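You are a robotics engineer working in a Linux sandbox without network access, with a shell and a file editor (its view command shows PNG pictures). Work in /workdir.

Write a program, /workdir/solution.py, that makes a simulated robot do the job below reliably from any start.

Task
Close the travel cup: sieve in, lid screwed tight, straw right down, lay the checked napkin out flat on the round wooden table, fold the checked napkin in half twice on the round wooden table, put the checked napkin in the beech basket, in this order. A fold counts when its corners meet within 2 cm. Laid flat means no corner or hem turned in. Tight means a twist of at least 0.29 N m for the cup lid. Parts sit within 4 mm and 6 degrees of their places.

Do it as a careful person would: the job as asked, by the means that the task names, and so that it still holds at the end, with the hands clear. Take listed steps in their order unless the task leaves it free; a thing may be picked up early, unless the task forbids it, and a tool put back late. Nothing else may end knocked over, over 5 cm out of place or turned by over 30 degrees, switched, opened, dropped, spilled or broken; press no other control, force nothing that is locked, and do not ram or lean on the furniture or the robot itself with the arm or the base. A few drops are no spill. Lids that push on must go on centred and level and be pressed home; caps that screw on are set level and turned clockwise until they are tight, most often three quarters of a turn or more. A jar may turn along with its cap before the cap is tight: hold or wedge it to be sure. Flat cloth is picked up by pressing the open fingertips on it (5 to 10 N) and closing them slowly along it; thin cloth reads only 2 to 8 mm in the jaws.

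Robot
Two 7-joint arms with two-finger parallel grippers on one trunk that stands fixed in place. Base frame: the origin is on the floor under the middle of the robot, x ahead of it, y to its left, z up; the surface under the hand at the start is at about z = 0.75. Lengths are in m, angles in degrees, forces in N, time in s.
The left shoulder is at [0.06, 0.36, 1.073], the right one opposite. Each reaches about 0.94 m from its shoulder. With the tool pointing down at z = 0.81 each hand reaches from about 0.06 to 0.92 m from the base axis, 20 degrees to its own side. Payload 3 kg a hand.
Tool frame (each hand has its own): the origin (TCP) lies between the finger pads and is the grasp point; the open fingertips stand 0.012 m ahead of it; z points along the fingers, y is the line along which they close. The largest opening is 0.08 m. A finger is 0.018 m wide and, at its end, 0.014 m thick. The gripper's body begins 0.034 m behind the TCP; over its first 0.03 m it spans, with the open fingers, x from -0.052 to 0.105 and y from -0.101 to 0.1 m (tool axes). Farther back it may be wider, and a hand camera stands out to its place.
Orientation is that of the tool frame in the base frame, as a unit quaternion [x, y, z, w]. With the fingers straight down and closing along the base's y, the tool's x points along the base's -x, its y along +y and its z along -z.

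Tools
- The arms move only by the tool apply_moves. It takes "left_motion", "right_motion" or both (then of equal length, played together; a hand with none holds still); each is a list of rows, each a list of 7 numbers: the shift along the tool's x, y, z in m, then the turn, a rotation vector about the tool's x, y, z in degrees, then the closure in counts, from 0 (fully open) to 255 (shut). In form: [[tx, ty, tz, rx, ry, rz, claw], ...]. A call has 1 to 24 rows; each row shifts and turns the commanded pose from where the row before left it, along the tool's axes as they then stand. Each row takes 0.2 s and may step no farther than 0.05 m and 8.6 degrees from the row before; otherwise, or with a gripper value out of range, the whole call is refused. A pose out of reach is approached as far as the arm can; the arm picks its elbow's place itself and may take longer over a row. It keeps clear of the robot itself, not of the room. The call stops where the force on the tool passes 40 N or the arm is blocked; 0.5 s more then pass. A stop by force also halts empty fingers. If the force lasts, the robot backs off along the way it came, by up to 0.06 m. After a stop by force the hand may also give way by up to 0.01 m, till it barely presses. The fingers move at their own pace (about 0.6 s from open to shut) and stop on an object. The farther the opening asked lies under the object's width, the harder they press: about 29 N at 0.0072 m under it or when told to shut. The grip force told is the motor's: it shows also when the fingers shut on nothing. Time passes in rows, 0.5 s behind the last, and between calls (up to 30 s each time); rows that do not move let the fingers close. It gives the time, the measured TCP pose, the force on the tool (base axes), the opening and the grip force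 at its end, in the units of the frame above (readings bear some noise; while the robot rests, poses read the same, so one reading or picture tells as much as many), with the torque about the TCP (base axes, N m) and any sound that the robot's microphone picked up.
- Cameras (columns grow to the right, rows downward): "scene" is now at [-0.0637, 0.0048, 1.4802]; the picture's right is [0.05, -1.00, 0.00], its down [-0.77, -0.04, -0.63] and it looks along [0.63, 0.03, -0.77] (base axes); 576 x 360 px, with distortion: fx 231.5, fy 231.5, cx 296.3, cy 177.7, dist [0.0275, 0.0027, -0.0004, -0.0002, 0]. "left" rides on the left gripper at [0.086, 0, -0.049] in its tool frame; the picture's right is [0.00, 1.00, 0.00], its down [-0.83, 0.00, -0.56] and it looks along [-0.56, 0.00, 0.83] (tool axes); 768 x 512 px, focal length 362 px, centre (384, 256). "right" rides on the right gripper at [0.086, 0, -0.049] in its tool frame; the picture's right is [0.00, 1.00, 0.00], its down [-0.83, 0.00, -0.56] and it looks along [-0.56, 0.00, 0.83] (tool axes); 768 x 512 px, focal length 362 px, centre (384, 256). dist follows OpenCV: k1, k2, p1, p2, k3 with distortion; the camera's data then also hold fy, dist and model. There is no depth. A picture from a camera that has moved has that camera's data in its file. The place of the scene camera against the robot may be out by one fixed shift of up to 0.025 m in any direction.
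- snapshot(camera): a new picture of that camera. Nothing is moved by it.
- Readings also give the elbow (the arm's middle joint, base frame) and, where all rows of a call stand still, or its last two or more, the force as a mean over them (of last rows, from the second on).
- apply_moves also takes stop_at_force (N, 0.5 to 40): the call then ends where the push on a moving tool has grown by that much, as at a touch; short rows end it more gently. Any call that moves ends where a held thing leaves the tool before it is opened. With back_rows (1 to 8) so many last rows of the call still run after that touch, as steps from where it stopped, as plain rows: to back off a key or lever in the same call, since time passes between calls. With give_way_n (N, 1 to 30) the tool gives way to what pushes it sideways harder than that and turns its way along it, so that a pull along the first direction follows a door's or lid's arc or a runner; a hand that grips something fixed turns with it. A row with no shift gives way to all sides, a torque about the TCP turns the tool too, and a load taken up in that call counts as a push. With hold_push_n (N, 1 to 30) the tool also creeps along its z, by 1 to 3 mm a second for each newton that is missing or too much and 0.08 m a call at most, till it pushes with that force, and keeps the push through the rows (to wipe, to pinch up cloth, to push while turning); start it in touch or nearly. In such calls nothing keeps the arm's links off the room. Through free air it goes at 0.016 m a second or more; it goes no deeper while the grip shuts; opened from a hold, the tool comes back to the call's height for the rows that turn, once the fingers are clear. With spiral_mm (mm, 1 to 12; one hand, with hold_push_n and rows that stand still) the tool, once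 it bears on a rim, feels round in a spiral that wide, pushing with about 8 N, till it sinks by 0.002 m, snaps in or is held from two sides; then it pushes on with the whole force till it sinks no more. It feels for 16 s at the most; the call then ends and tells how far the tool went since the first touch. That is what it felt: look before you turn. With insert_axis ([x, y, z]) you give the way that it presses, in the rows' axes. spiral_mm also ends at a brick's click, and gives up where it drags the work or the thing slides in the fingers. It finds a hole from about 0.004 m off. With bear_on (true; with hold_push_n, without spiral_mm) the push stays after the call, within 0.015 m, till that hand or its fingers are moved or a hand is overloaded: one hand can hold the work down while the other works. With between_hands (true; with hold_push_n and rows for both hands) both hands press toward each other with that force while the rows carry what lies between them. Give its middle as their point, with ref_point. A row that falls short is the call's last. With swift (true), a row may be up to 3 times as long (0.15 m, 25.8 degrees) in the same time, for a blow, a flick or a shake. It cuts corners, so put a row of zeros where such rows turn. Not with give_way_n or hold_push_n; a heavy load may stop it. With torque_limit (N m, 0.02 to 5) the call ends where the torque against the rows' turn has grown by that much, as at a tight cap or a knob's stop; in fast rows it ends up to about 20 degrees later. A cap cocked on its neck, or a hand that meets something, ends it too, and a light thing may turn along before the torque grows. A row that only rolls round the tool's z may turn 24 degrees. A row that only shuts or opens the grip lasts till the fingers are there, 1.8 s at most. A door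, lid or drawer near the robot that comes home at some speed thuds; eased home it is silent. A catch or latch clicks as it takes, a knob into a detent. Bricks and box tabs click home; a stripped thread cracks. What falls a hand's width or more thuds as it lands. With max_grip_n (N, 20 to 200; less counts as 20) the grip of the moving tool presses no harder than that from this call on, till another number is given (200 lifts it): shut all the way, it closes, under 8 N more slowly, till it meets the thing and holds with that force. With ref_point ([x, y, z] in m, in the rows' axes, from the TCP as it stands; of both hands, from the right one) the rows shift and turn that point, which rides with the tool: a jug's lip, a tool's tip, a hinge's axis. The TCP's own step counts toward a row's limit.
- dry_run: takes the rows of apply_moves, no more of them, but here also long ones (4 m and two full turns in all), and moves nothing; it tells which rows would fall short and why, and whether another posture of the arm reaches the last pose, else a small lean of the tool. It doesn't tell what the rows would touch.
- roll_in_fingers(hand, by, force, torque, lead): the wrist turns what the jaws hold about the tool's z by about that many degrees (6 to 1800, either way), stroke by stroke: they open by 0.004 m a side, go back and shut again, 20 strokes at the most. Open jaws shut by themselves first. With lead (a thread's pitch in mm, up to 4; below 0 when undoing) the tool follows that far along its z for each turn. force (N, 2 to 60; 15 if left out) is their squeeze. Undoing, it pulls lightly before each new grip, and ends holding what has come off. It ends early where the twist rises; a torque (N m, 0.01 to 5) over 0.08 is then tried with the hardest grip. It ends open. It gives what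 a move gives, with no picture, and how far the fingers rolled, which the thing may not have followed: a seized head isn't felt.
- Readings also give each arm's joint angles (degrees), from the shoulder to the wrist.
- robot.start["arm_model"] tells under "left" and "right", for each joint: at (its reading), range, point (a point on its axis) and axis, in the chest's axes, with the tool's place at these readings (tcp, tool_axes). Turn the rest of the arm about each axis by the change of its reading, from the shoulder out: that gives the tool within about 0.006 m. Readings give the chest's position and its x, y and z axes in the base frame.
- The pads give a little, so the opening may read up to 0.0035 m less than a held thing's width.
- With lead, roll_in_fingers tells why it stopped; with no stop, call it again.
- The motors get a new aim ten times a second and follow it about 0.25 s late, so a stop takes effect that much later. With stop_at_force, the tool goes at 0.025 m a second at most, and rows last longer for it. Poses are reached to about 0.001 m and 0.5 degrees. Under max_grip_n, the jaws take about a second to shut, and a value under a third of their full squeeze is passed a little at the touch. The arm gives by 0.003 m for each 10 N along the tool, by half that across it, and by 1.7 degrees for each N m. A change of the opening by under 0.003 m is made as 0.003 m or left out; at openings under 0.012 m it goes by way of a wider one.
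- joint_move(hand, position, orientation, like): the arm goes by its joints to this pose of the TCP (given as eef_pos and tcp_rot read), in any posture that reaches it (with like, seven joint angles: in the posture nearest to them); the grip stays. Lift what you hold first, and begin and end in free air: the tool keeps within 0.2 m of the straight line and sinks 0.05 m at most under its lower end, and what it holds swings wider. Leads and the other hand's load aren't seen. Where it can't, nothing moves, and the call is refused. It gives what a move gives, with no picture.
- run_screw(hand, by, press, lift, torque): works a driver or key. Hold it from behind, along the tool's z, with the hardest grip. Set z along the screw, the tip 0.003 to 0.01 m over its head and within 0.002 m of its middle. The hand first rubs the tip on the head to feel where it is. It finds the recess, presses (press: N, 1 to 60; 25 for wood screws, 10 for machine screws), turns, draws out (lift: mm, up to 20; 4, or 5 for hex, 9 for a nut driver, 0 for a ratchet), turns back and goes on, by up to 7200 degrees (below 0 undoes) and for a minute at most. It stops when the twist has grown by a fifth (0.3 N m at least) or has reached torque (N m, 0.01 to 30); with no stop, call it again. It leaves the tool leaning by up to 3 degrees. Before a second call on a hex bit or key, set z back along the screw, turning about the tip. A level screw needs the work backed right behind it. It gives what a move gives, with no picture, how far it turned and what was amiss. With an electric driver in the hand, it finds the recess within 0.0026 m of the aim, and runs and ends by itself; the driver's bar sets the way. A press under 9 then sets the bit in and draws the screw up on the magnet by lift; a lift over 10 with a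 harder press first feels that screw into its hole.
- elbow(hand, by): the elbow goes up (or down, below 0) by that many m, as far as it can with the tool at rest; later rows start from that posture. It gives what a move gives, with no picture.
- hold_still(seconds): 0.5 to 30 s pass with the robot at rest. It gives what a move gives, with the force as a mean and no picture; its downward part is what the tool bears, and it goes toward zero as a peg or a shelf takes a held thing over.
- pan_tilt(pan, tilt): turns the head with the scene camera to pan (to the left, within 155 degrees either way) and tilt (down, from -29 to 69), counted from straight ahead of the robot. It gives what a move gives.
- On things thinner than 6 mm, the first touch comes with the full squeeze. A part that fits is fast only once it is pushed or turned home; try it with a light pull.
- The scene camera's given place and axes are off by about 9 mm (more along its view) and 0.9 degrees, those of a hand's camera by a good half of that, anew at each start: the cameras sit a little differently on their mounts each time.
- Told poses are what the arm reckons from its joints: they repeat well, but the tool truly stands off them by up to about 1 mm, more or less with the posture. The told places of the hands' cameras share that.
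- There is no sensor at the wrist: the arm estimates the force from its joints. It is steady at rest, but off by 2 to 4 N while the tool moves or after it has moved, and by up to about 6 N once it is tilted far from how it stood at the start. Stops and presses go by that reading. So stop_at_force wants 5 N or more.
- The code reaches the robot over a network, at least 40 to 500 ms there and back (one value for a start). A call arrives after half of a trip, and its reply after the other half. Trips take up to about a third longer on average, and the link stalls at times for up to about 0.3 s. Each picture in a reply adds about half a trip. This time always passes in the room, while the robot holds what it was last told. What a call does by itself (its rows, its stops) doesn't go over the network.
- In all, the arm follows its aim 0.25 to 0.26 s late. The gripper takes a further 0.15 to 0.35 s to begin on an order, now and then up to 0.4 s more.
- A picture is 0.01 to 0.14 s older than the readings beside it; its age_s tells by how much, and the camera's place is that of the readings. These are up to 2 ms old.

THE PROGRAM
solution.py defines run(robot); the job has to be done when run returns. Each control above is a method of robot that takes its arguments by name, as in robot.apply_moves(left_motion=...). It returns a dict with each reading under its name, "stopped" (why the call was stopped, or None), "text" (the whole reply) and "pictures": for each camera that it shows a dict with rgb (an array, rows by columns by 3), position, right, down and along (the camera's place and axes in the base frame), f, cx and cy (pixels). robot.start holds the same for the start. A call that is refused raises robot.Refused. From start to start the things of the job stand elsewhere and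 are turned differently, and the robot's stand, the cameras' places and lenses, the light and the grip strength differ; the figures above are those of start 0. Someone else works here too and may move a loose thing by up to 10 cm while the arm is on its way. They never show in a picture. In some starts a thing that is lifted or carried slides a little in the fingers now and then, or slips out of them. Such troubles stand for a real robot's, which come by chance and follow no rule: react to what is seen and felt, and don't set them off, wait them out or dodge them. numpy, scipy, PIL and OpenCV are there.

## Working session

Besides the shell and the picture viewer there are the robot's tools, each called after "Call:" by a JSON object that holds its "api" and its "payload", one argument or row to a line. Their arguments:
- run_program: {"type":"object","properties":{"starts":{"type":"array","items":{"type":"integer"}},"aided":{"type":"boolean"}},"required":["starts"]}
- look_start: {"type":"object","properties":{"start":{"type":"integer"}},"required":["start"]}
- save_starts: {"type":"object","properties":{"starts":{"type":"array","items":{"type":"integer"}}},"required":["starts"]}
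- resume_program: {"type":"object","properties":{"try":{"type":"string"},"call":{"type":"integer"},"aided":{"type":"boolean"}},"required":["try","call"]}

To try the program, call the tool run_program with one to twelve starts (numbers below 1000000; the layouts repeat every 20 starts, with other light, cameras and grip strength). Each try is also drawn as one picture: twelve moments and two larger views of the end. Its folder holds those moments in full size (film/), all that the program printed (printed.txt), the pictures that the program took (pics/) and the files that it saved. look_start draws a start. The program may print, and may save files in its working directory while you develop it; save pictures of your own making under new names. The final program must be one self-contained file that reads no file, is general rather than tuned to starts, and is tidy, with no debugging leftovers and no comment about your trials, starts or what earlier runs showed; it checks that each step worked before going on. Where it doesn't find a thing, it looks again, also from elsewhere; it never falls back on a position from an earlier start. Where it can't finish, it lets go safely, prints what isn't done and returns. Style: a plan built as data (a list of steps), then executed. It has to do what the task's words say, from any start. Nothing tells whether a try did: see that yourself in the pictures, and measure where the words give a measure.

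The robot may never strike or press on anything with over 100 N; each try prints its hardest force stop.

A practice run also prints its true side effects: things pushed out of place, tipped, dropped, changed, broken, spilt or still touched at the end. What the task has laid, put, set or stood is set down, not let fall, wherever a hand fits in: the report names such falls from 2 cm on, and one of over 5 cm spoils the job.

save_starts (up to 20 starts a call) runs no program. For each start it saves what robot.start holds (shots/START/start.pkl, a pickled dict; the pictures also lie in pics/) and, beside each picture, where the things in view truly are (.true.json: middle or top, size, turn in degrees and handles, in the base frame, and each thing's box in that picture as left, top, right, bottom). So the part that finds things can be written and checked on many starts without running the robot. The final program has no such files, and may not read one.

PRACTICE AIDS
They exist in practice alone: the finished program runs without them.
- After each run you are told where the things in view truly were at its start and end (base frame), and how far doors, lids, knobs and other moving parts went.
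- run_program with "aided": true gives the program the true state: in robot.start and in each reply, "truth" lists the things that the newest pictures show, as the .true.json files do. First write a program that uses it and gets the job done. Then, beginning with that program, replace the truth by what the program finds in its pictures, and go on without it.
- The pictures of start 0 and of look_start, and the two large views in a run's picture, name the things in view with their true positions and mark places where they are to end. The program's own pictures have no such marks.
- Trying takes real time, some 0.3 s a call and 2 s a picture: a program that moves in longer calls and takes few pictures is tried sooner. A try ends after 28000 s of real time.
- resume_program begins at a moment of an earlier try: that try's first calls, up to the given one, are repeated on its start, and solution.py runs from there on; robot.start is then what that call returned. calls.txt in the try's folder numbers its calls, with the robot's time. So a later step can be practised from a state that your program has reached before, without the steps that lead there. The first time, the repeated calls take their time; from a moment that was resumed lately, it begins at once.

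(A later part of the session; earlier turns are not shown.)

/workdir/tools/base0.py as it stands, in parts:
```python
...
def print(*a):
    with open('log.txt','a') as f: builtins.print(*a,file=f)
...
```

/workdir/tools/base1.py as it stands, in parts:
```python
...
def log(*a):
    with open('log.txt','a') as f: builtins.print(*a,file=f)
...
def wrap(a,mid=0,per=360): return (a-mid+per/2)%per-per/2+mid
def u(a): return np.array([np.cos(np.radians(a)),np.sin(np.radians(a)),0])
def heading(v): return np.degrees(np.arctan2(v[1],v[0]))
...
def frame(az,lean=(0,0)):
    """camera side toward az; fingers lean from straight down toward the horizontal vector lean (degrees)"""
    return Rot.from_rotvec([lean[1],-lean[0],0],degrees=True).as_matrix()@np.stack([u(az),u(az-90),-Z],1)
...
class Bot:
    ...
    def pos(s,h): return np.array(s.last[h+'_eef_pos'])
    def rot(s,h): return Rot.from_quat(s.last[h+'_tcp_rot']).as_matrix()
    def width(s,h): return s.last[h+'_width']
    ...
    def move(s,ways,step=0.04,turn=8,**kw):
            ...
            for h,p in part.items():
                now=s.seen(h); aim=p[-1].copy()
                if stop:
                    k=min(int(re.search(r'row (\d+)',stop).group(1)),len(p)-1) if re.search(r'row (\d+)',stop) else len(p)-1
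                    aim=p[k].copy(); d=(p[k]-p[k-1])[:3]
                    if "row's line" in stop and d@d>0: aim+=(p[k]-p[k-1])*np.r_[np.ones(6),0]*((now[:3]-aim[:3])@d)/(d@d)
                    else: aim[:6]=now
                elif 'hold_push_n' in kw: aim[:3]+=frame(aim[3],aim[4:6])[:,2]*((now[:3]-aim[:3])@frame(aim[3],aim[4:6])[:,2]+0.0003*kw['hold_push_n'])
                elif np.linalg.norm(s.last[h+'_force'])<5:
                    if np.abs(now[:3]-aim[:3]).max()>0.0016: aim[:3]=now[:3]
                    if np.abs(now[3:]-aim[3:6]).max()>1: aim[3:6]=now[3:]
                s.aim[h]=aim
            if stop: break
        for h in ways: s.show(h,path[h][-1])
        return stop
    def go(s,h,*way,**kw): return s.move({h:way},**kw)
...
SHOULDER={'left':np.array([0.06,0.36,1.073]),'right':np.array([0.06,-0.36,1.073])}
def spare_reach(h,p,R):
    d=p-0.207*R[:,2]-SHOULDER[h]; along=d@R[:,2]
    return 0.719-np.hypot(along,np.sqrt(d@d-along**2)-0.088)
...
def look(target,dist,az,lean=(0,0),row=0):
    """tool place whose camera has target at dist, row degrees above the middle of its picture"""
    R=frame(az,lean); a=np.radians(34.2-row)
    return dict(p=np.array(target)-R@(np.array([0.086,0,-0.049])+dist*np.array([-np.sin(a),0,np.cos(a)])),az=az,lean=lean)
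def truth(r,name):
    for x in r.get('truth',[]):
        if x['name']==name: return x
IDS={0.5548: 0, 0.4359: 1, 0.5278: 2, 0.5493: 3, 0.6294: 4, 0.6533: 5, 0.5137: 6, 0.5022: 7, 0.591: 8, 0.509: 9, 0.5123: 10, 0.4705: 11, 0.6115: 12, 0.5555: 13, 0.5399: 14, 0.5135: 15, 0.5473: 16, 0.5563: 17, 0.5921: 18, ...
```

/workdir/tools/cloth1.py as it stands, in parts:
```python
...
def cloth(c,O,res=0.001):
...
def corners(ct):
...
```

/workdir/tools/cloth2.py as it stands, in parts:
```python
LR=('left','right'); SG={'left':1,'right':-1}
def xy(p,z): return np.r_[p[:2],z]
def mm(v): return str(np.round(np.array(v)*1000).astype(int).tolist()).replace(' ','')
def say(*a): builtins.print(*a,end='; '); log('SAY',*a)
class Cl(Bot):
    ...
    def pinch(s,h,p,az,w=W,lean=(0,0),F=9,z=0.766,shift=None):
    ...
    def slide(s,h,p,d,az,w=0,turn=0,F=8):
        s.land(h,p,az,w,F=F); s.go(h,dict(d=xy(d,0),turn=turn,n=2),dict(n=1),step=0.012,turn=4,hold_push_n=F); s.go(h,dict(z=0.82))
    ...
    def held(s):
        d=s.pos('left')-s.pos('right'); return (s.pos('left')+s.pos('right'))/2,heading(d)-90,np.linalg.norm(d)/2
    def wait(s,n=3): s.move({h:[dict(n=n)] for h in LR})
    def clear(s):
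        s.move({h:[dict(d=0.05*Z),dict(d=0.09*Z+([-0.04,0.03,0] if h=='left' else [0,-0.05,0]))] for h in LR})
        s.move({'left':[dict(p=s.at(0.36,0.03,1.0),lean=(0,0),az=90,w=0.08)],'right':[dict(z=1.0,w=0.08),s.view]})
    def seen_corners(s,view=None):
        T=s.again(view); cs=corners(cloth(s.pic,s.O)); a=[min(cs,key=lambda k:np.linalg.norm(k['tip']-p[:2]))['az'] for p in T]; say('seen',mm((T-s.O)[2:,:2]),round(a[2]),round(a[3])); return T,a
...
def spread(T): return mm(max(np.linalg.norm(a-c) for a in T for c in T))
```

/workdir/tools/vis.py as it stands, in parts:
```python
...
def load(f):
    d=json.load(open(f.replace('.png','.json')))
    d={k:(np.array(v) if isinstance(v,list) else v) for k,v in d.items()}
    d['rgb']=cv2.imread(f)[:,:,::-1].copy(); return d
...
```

```bash
cd /workdir; sed -i "s/elif np.linalg.norm(s.last\[h+'_force'\])<5:/elif np.linalg.norm(s.last[h+'_force'])<8:/" tools/base1.py
cat > tools/cloth3.py <<'EOF'
import json
def room(h,p,R): return min(spare_reach(h,p,R),np.linalg.norm(p-0.207*R[:,2]-SHOULDER[h])-0.322)
def reaching(h,p,az,d=None,spare=0.008):
    if d is None: d=(p-SHOULDER[h])[:2]/np.linalg.norm((p-SHOULDER[h])[:2])
    ts=np.array(sorted(range(-35,66),key=abs),float); sp=np.array([room(h,p,frame(az,t*d[:2])) for t in ts])
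    t=ts[np.argmax(sp>=spare)] if sp.max()>=spare else ts[np.argmax(sp)]
    return dict(p=p,az=az,lean=t*d[:2])
class C3(Cl):
    hinge=False
    def nap(s,cam='scene',tag=''):
        r=s.r.snapshot(camera=cam); x=truth(r,'checked napkin')
        with open('snaps.jsonl','a') as f: f.write(json.dumps(dict(cam=cam,tag=tag,truth=r['truth'],t=r['time'],pos=list(map(float,r['pictures'][cam]['position'])),**{k:r[k] for k in r if k.endswith(('eef_pos','tcp_rot','width'))}),default=lambda a:np.array(a).tolist())+'\n')
        if tag=='cal': return
        if x is None: return s.nap()
        T=np.array(x['own_corners']); log('NAP',tag,cam,mm(T-s.O),x['lies_open'],x['top_z']); s.x=x; s.pic=r['pictures'][cam]; return T
    def again(s,view=None,tag=''):
        s.go('right',dict(z=max(0.90,s.aim['right'][2]),w=0.08),view or s.view,dict(n=1)); return s.nap('right',tag)
    def scan(s):
        at=s.at
        s.go('left',dict(p=at(0.45,0.25,1.1)))
        for tgt,dist,az,t in(((0.62,-0.2,0.8),0.30,120,0),((0.62,-0.12,0.8),0.30,190,-15),((0.56,-0.25,0.78),0.33,200,20),((0.62,-0.12,0.8),0.30,270,0),((0.62,-0.2,0.8),0.31,345,-10),((0.62,-0.5,0.78),0.31,300,0)):
            s.go('right',look(at(*tgt),dist,az,t*u(az)[:2],15),dict(n=2)); s.nap('right','cal')
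        s.go('right',dict(p=at(0.5,-0.5,1.05),az=200,lean=(0,0)))
        for tgt,dist,az,t in(((0.62,-0.12,0.8),0.31,160,10),((0.60,-0.16,0.8),0.31,90,-15),((0.60,-0.06,0.8),0.31,20,0)):
            s.go('left',look(at(*tgt),dist,az,t*u(az)[:2],15),dict(n=2)); s.nap('left','cal')
    def land(s,h,p,az,w,lean=(0,0),F=9,z=0.766):
        s.go(h,dict(p=xy(p,0.83),az=az,lean=lean,w=w),dict(z=z+0.02),dict(z=z,n=2))
        s.go(h,dict(n=4),hold_push_n=min(F,9))
    def scoop(s,h,edge,d,az,w=0.04,e=-0.003,F=12,z=0.766): 
        ok=s.pinch(h,edge+(e+w/2)*d,az,w,2*d[:2],F,z,shift=d); s.nap(h,'scooped'); return ok
    def pair(s,c,z,phi,half):
        return {h:reaching(h,xy(c+SG[h]*half*u(phi+90),z),phi+90*SG[h],u(phi) if s.hinge else None) for h in LR}
    def fly(s,keys,step=0.025,**kw):
        K=np.array([np.r_[c[:2],z,phi,half] for c,z,phi,half in keys]); pts=[K[0]]
        for a,c in zip(K,K[1:]): pts+=list(np.linspace(a,c,2+int((np.linalg.norm((c-a)[:3])+abs(c[3]-a[3])*0.003)/step))[1:])
        ps=[s.pair(np.r_[k[:2],0],k[2],k[3],k[4]) for k in pts]
        for n in range(3):
            stop=s.move({h:[p[h] for p in ps] for h in LR},step=step*1.5,**kw)
            if kw: return stop
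            if stop: say(stop[:80]); raise StopIteration
            miss=[np.linalg.norm(s.pos(h)-ps[-1][h]['p']) for h in LR]
            if max(miss)<0.005: return
            say('short',mm(miss)); log(s.last['text'])
            k=min(np.argmin([np.linalg.norm(p['right']['p']-s.pos('right')) for p in ps])+1,len(ps)-1); ps=ps[k:]
            try: log('DRY',s.r.dry_run(**{h+'_motion':[[*map(float,s.rot(h).T@(ps[0][h]['p']-s.pos(h))),0,0,0,255]] for h in LR})['text'])
            except Exception as e: log('DRY',e)
            for p in ps: p['left']['lean']=p['left']['lean']-5*u(K[-1][3]+90)[:2]
    def flatten(s,release):
        at=s.at; S=s.S
        s.move({'left':[dict(p=at(0.40,0.05,1.0),az=90,lean=(0,0))],'right':[dict(p=at(0.46,-0.35,0.95),az=195,lean=(0,0))]})
        D=at(0.457,-0.339,0.75); d=0.11
        while spare_reach('left',xy(D+d*u(105)+0.027*u(-30)+S*u(-120),0.76),frame(60))<0.012: d+=0.005
        s.slide('right',D+0.028*u(-70),d*u(105),200,0.012)
        for k in range(3):
            T,a=s.seen_corners(); phi=a[3]+45
            s.move({'left':[dict(p=at(0.42,-0.2,0.98),az=70)],'right':[dict(p=at(0.55,-0.55,1.03))]})
            if s.scoop('left',T[3]-S*u(phi+90),u(phi),phi+90): break
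            say('miss l'); s.go('left',dict(w=0.04),dict(n=1),dict(z=0.9),dict(p=at(0.40,0.05,1.0),az=90,w=0.08))
        else: raise StopIteration
        for k in range(3):
            T,a=s.seen_corners(look(at(0.50,-0.50,0.75),0.30,230,20*u(230)[:2],8)); phi=a[2]-45
            s.go('right',dict(p=at(0.48,-0.52,0.90),az=290,lean=(0,0)))
            if s.scoop('right',T[2]+S*u(phi+90),u(phi),phi-90): break
            say('miss r')
        else: raise StopIteration
        g=0.165-S; Y=-0.362; L=0.33-0.037; c0,phi0,g0=s.held()
        s.fly([(c0,0.80,phi0,min(g0,g-0.012)),(at(0.48,Y,0),0.92,0,g-0.012),(at(0.49,Y,0),1.12,0,g-0.012)],0.03)
        st=s.fly([(at(0.49,Y,0),1.12,0,g+0.002)],stop_at_force=5); g=s.held()[2]-0.002; say('half',round(g,4),bool(st),[(s.width(h),s.last[h+'_grasp_force']) for h in LR]); s.nap('scene','hang')
        X=0.755
        while spare_reach('left',at(X,Y+g,1.06),frame(90,reaching('left',at(X,Y+g,1.06),90)['lean']))<0.003: X-=0.005
        s.fly([(at(0.49,Y,0),1.12,0,g),(at(X,Y,0),1.085,0,g)],0.03); s.wait(); end=X-L-0.02
        s.fly([(at(X,Y,0),1.085,0,g),(at(X-0.003,Y,0),1.05,0,g),(at(X-0.135,Y,0),0.945,0,g),(at(X-0.24,Y,0),0.845,0,g),(at(end+0.015,Y,0),0.80,0,g),(at(end,Y,0),release,0,g)])
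        s.move({h:[dict(w=0.06,d=-0.025*u(0),n=5),dict(n=1),dict(z=0.81)] for h in LR},step=0.01); s.clear()
        T=s.nap('right','draped'); say('FLAT',s.x['lies_open'],mm((T-s.O)[:,:2]))
        if s.x['lies_open']<0.8: raise StopIteration
        far=(T[0]+T[1])/2; to=at(0.735,Y,0)
        s.slide('right',far-0.03*u(0),np.r_[max(to[0]-far[0],0.02),to[1]-far[1],0],180,0.08,-wrap(heading(T[0]-T[1])-90)); T=s.again(tag='flat'); say('PULLED',s.x['lies_open'],mm((T-s.O)[:,:2]))
        return T
    def pinches(s,P,phi,w,F,z=0.767,lift=0.778):
        s.move({h:[dict(p=xy(P[h],0.83),az=phi+90*SG[h],lean=(0,0),w=w),dict(z=z+0.02),dict(z=z,n=2)] for h in P})
        s.move({h:[dict(n=4)] for h in P},hold_push_n=8)
        if F>10: s.move({h:[dict(n=3)] for h in P},hold_push_n=F)
        for k in range(3):
            if not s.move({h:[dict(w=0),dict(n=2)] for h in P},hold_push_n=F,max_grip_n=20): break
            say('stop')
        s.move({h:[dict(z=lift),dict(n=3)] for h in P},max_grip_n=200)
        say('held',[(s.width(h),s.last[h+'_grasp_force']) for h in P])
        return min(map(s.width,P))>0.0008
    def tent(s,w,touch,end,slack=0.0005):
        s.hinge=True; c0,phi0,g=s.held(); g-=slack; top=0.762+0.165-w/2; d=u(0)
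        s.fly([(c0,s.pos('right')[2],phi0,g),(c0,0.86,phi0,g),(c0,top+0.025,phi0,g),(touch,top+0.025,0,g)],0.02); s.wait(); T=s.nap('left','tent'); s.nap('right','tent'); say('hang',mm(T-s.held()[0]))
        s.fly([(touch,top+0.025,0,g),(touch,top,0,g),(touch-(top-0.795)*d,0.795,0,g),(end+0.01*d,0.78,0,g),(end,0.772,0,g)],0.015)
        way=[s.pair(end-k*d,z,0,g) for k,z in ((0.013,0.771),(0.013+w/3,0.774))]
        s.move({h:[dict(way[0][h],w=0.03,n=3),dict(way[1][h],n=2),dict(z=0.80)] for h in LR},step=0.012); s.hinge=False; s.clear()
EOF
cat > tmp/e18.py <<'EOF'
# release height; fold-2 force, left inset, right inset, one after the other; transfer
V={0:(.785,20,3,7,0,'M'),2:(.775,20,3,7,0,'E'),1:(.785,20,3,7,0,'E'),5:(.785,20,3,7,0,'M'),3:(.785,12,3,7,0,'M'),6:(.775,12,3,4,0,'E'),9:(.795,12,8,7,0,'M'),
   8:(.795,12,3,7,1,'E'),4:(.785,20,3,7,1,'M'),10:(.785,20,3,7,0,'M'),14:(.775,20,9,7,0,'M'),15:(.785,20,9,4,0,'E')}
def run(robot):
    b=C3(robot); at=b.at; O=b.O; S=b.S; sid=IDS[robot.start['left_eef_pos'][0]]
    release,F2,inl,inr,seq,how=V[sid]; inl/=1000; inr/=1000
    def err(T,pairs): return mm([(T[i]-T[j])[:2] for i,j in pairs])
    try:
        b.scan()
        T=b.flatten(release); half=(np.linalg.norm(T[0]-T[1]))/2
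        b.view=look(at(0.50,-0.36,0.75),0.36,180,20*u(180)[:2],8) if sid!=10 else b.view
        mid=(T[0]+T[1])/2-0.165*u(0); d=0.485+O[0]-mid[0]
        b.slide('right',mid-0.03*u(0)*(sid!=10),np.r_[d,-0.362+O[1]-mid[1],0],180,0.08,-wrap(heading(T[0]-T[1])-90)); T=b.again(tag='before1'); say('PRE',mm((T-O)))
        phi=heading(T[0]-T[1])-90; w=0.045; k=0.164; end=0.385 if sid!=10 else 0.41
        b.move({'left':[dict(p=at(0.45,-0.2,0.98),az=90)],'right':[dict(p=at(0.48,-0.52,0.92),az=270,lean=(0,0))]})
        un=lambda v: v*[1,1,0]/np.linalg.norm(v[:2])
        P={'left':T[0]+k*un(T[3]-T[0])-0.011*u(phi+90),'right':T[1]+k*un(T[2]-T[1])+0.011*u(phi+90)}; phi=heading(P['left']-P['right'])-90
        if not b.pinches(P,phi,w,9): return
        b.tent(w,at(0.565 if sid!=10 else 0.58,-0.362,0),at(end,-0.362,0))
        T=b.nap('right','fold1'); say('FOLD1',err(T,((3,0),(2,1))),b.x['top_z'])
        phi=heading(T[0]+T[3]-T[1]-T[2])-90; c=T.mean(0)-0.0825*u(phi)
        b.slide('right',c,at(0.487,-0.29,0)-c,180+phi,0.08,90-phi,F=9)
        for n in range(2):
            T=b.again(tag='before2'); ct=cloth(b.pic,O); far=(T[1]+T[2])/2
            a=ct[(np.abs(ct[:,0]-far[0]+0.11)<0.08)&(ct[:,1]<far[1]-0.12)]; k1,k0=np.polyfit(a[:,0],a[:,1],1); phi=np.degrees(np.arctan(k1))
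            m=far-0.165*u(phi)-(min((T[1]-far)@u(phi+90),(T[2]-far)@u(phi+90))*-1+inl)*u(phi+90)
            P={'left':m,'right':m-u(phi+90)*(m[1]-(k0+k1*m[0])-inr)}; say('TURNED',round(phi,1),err(T,((3,0),(2,1))),mm(P['left']-P['right']))
            b.move({'left':[dict(p=at(0.45,-0.15,0.95),az=90)],'right':[dict(p=at(0.49,-0.40,0.92),az=270,lean=(0,0))]})
            b.move({h:[dict(p=xy(P[h],0.88))] for h in LR})
            if seq and n==0: ok=b.pinches({'right':P['right']},phi,0.08,12,lift=0.772) and b.pinches({'left':P['left']},phi,0.08,F2,z=0.772,lift=0.772)
            else: ok=b.pinches(P,phi,0.08,F2+5*n)
            b.move({h:[dict(z=0.81)] for h in LR},step=0.015); T2=b.nap('left','two'); b.nap('right','two'); dx=(T2-T)[:,0]; say('two',mm(dx))
            if ok and abs(dx[0]-dx[1]-dx[3]+dx[2])<0.02: break
            b.move({h:[dict(z=0.775),dict(w=0.08,n=4),dict(z=0.82)] for h in LR},step=0.015); b.clear(); T=b.nap('right','undone')
            b.slide('right',(T[1]+T[2])/2-[0.02,0.08,0],0.05*u(0),270,0.012); b.slide('right',(T[1]+T[2])/2-[0.12,0.08,0],-0.04*u(0),270,0.08)
        else: return
        y=b.held()[0][1]-O[1]
        b.tent(0.08,at(0.555 if sid!=10 else 0.575,y,0),at(end+0.005,y,0))
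        T=b.nap('right','fold2'); say('FOLD2',spread(T),mm((T-T.mean(0))[:,:2]),b.x['top_z'])
        c=T.mean(0)-[0.08,0.08,0]; b.slide('right',c,at(0.54,-0.34,0)-c,270,0.08,F=9)
        T=b.again(tag='packet'); say('SLID',spread(T),mm((T-T.mean(0))[:,:2]))
        ct=cloth(b.pic,O); K=at(0.651,-0.656,0)
        if how=='M': M=ct[np.argmin(ct@u(45)[:2])]; phi=heading(T.mean(0)[:2]-M); hang=0.233-0.046; to=45; far=0.125; near=-0.116+0.046-0.02
        else: 
            a=ct[(np.abs(ct[:,1]-T.mean(0)[1]+0.082)<0.05)&(ct[:,0]<T.mean(0)[0]-0.1)]; k1,k0=np.polyfit(a[:,1],a[:,0],1); y=T.mean(0)[1]-0.082; M=np.r_[k0+k1*y,y]; phi=-np.degrees(np.arctan(k1)); hang=0.165-0.046; to=0; far=0.09; near=-0.0825+0.046-0.012
        d=u(phi)
        b.go('left',look(at(0.50,-0.33,0.85),0.36,115,35*u(-65)[:2],8))
        b.go('right',dict(p=xy(M,0.92),az=phi+270,lean=(0,0)))
        ok=b.scoop('right',xy(M,0),d,phi+270,0.05,-0.004,12,0.768); say('four',b.width('right'),b.last['right_grasp_force'])
        if not ok: return
        top=0.767+hang
        b.go('right',dict(p=xy(b.pos('right')+0.4*hang*d,top+0.05)),dict(n=3),step=0.02); T=b.nap('left','carry'); say('hang',mm(T-b.pos('right'))); d=u(to)
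        def R(t,z): return reaching('right',xy(K+t*d,z),270+to)
        b.go('right',R(far,top+0.055),dict(n=4),R(far,top),R(near+0.025,0.80),R(near,0.780),step=0.015); b.nap('right','down')
        b.go('right',dict(z=0.776),dict(w=0.03,d=-0.012*d,n=3),dict(z=0.80,d=-0.008*d,n=3),dict(z=0.85))
        T=b.again(look(at(0.65,-0.656,0.75),0.3,180,24*u(180)[:2],8),'basket'); say('BASKET',how,spread(T),mm((T-T.mean(0))[:,:2]),mm(T.mean(0)-O),b.x['top_z'])
    except StopIteration: say('gave up')
EOF
cat tools/base1.py tools/cloth1.py tools/cloth2.py tools/cloth3.py tmp/e18.py > solution.py; python3 -c "import solution"; 
cat > tools/fake.py <<'EOF'
import pickle,numpy as np,sys,glob,json
from scipy.spatial.transform import Rotation as Rot
sys.path.insert(0,'/workdir/tools'); from vis import load
class Fake:
    class Refused(Exception): pass
    def __init__(s,k=0):
        s.start=pickle.load(open(f'/workdir/shots/{k}/start.pkl','rb')); s.start['truth']=json.load(open(f'/workdir/shots/{k}/pics/000_scene.true.json'))['things']; s.st=dict(s.start,stopped=None,text='')
    def apply_moves(s,**k):
        for h in('left','right'):
            if h+'_motion' not in k: continue
            p=np.array(s.st[h+'_eef_pos']); R=Rot.from_quat(s.st[h+'_tcp_rot']); assert 1<=len(k[h+'_motion'])<=24
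            for r in k[h+'_motion']:
                assert np.linalg.norm(r[:3])<=0.05 and (np.linalg.norm(r[3:6])<=8.6 or np.linalg.norm(r[3:5])<1e-6),r
                p=p+R.apply(r[:3]); R=R*Rot.from_rotvec(r[3:6],degrees=True)
            s.st[h+'_eef_pos']=p.tolist(); s.st[h+'_tcp_rot']=R.as_quat().tolist(); s.st[h+'_width']=max(0.002,0.08*(1-r[6]/255))
        s.st['time']+=0.5+0.2*len(k[h+'_motion'] if h+'_motion' in k else k['left_motion']); return dict(s.st)
    def snapshot(s,camera): return dict(s.st,pictures={camera:s.pic},truth=s.truth())
EOF
mkdir -p tmp/dry; cd tmp/dry; cat > t.py <<'EOF'
import sys; sys.path[:0]=['/workdir','/workdir/tools']
from fake import *; import solution as S
f=Fake(0); seq=iter([])
P='/workdir/runs/019_start8/pics/'
flat=[[.73,-.197,.751],[.73,-.527,.751],[.40,-.527,.751],[.40,-.197,.751]]
old=S.C3.nap
def nap(s,cam='scene',tag=''):
    pic,c={'before2':('090_right',[[.332,-.198,.75],[.656,-.21,.75],[.655,-.22,.75],[.333,-.208,.75]]),'packet':('112_right',[[.53,-.21,.75]]*4)}.get(tag,('009_right',flat))
    if tag in('two',): c=[[.332,-.198,.75],[.656,-.21,.75],[.655,-.22,.75],[.333,-.208,.75]]
    f.pic=load(P+pic+'.png'); f.truth=lambda:[dict(name='checked napkin',own_corners=c,lies_open=1,top_z=0.76,corners=c)]
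    return old(s,cam,tag)
S.C3.nap=nap; S.run(f); print(f.st['time'])
EOF
time python3 t.py
```

```text
seen [[400,-527],[400,-197]] 77 -82; weak 0.002 0.1; seen [[400,-527],[400,-197]] 77 -82; weak 0.002 0.1; half 0.152 False [(0.002, 0.1), (0.002, 0.1)]; FLAT 1 [[730,-197],[730,-527],[400,-527],[400,-197]]; PULLED 1 [[730,-197],[730,-527],[400,-527],[400,-197]]; PRE [[730,-197,751],[730,-527,751],[400,-527,751],[400,-197,751]]; held [(0.002, 0.1), (0.002, 0.1)]; hang [[165,165,-179],[165,-165,-179],[-165,-165,-179],[-165,165,-179]]; FOLD1 [[-330,0],[-330,0]] 0.76; TURNED -3.8 [[1,-10],[-1,-10]] [10,144,0]; held [(0.002, 0.1), (0.002, 0.1)]; two [0,0,0,0]; hang [[175,87,-161],[175,-243,-161],[-155,-243,-161],[-155,87,-161]]; FOLD2 467 [[165,165],[165,-165],[-165,-165],[-165,165]] 0.76; SLID 0 [[0,0],[0,0],[0,0],[0,0]]; weak 0.002 0.1; four 0.002 0.1; hang [[277,85,-253],[277,-245,-253],[-53,-245,-253],[-53,85,-253]]; BASKET M 467 [[165,165],[165,-165],[-165,-165],[-165,165]] [565,-362,751] 0.76; 217.9000000000001
real	0m1.604s
user	0m1.656s
sys	0m0.151s
```

```bash
cd /workdir; python3 - <<'EOF'
s=open('tmp/e18.py').read()
a=s.index("            m=far-0.165*u(phi)"); b=s.index("\n",a)
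s=s[:a]+"            m=far-0.165*u(phi); m=m+u(phi+90)*(min(((T[0]+T[1])/2-m)@u(phi+90),((T[2]+T[3])/2-m)@u(phi+90))-inl)"+s[b:]
open('tmp/e18.py','w').write(s)
EOF
cat tools/base1.py tools/cloth1.py tools/cloth2.py tools/cloth3.py tmp/e18.py > solution.py; cd tmp/dry; python3 t.py | cut -c400-700
```

```text
9],[-165,-165,-179],[-165,165,-179]]; FOLD1 [[-330,0],[-330,0]] 0.76; TURNED -3.8 [[1,-10],[-1,-10]] [9,139,0]; held [(0.002, 0.1), (0.002, 0.1)]; two [0,0,0,0]; hang [[175,89,-161],[175,-241,-161],[-155,-241,-161],[-155,89,-161]]; FOLD2 467 [[165,165],[165,-165],[-165,-165],[-165,165]] 0.76; SLID 0 
```

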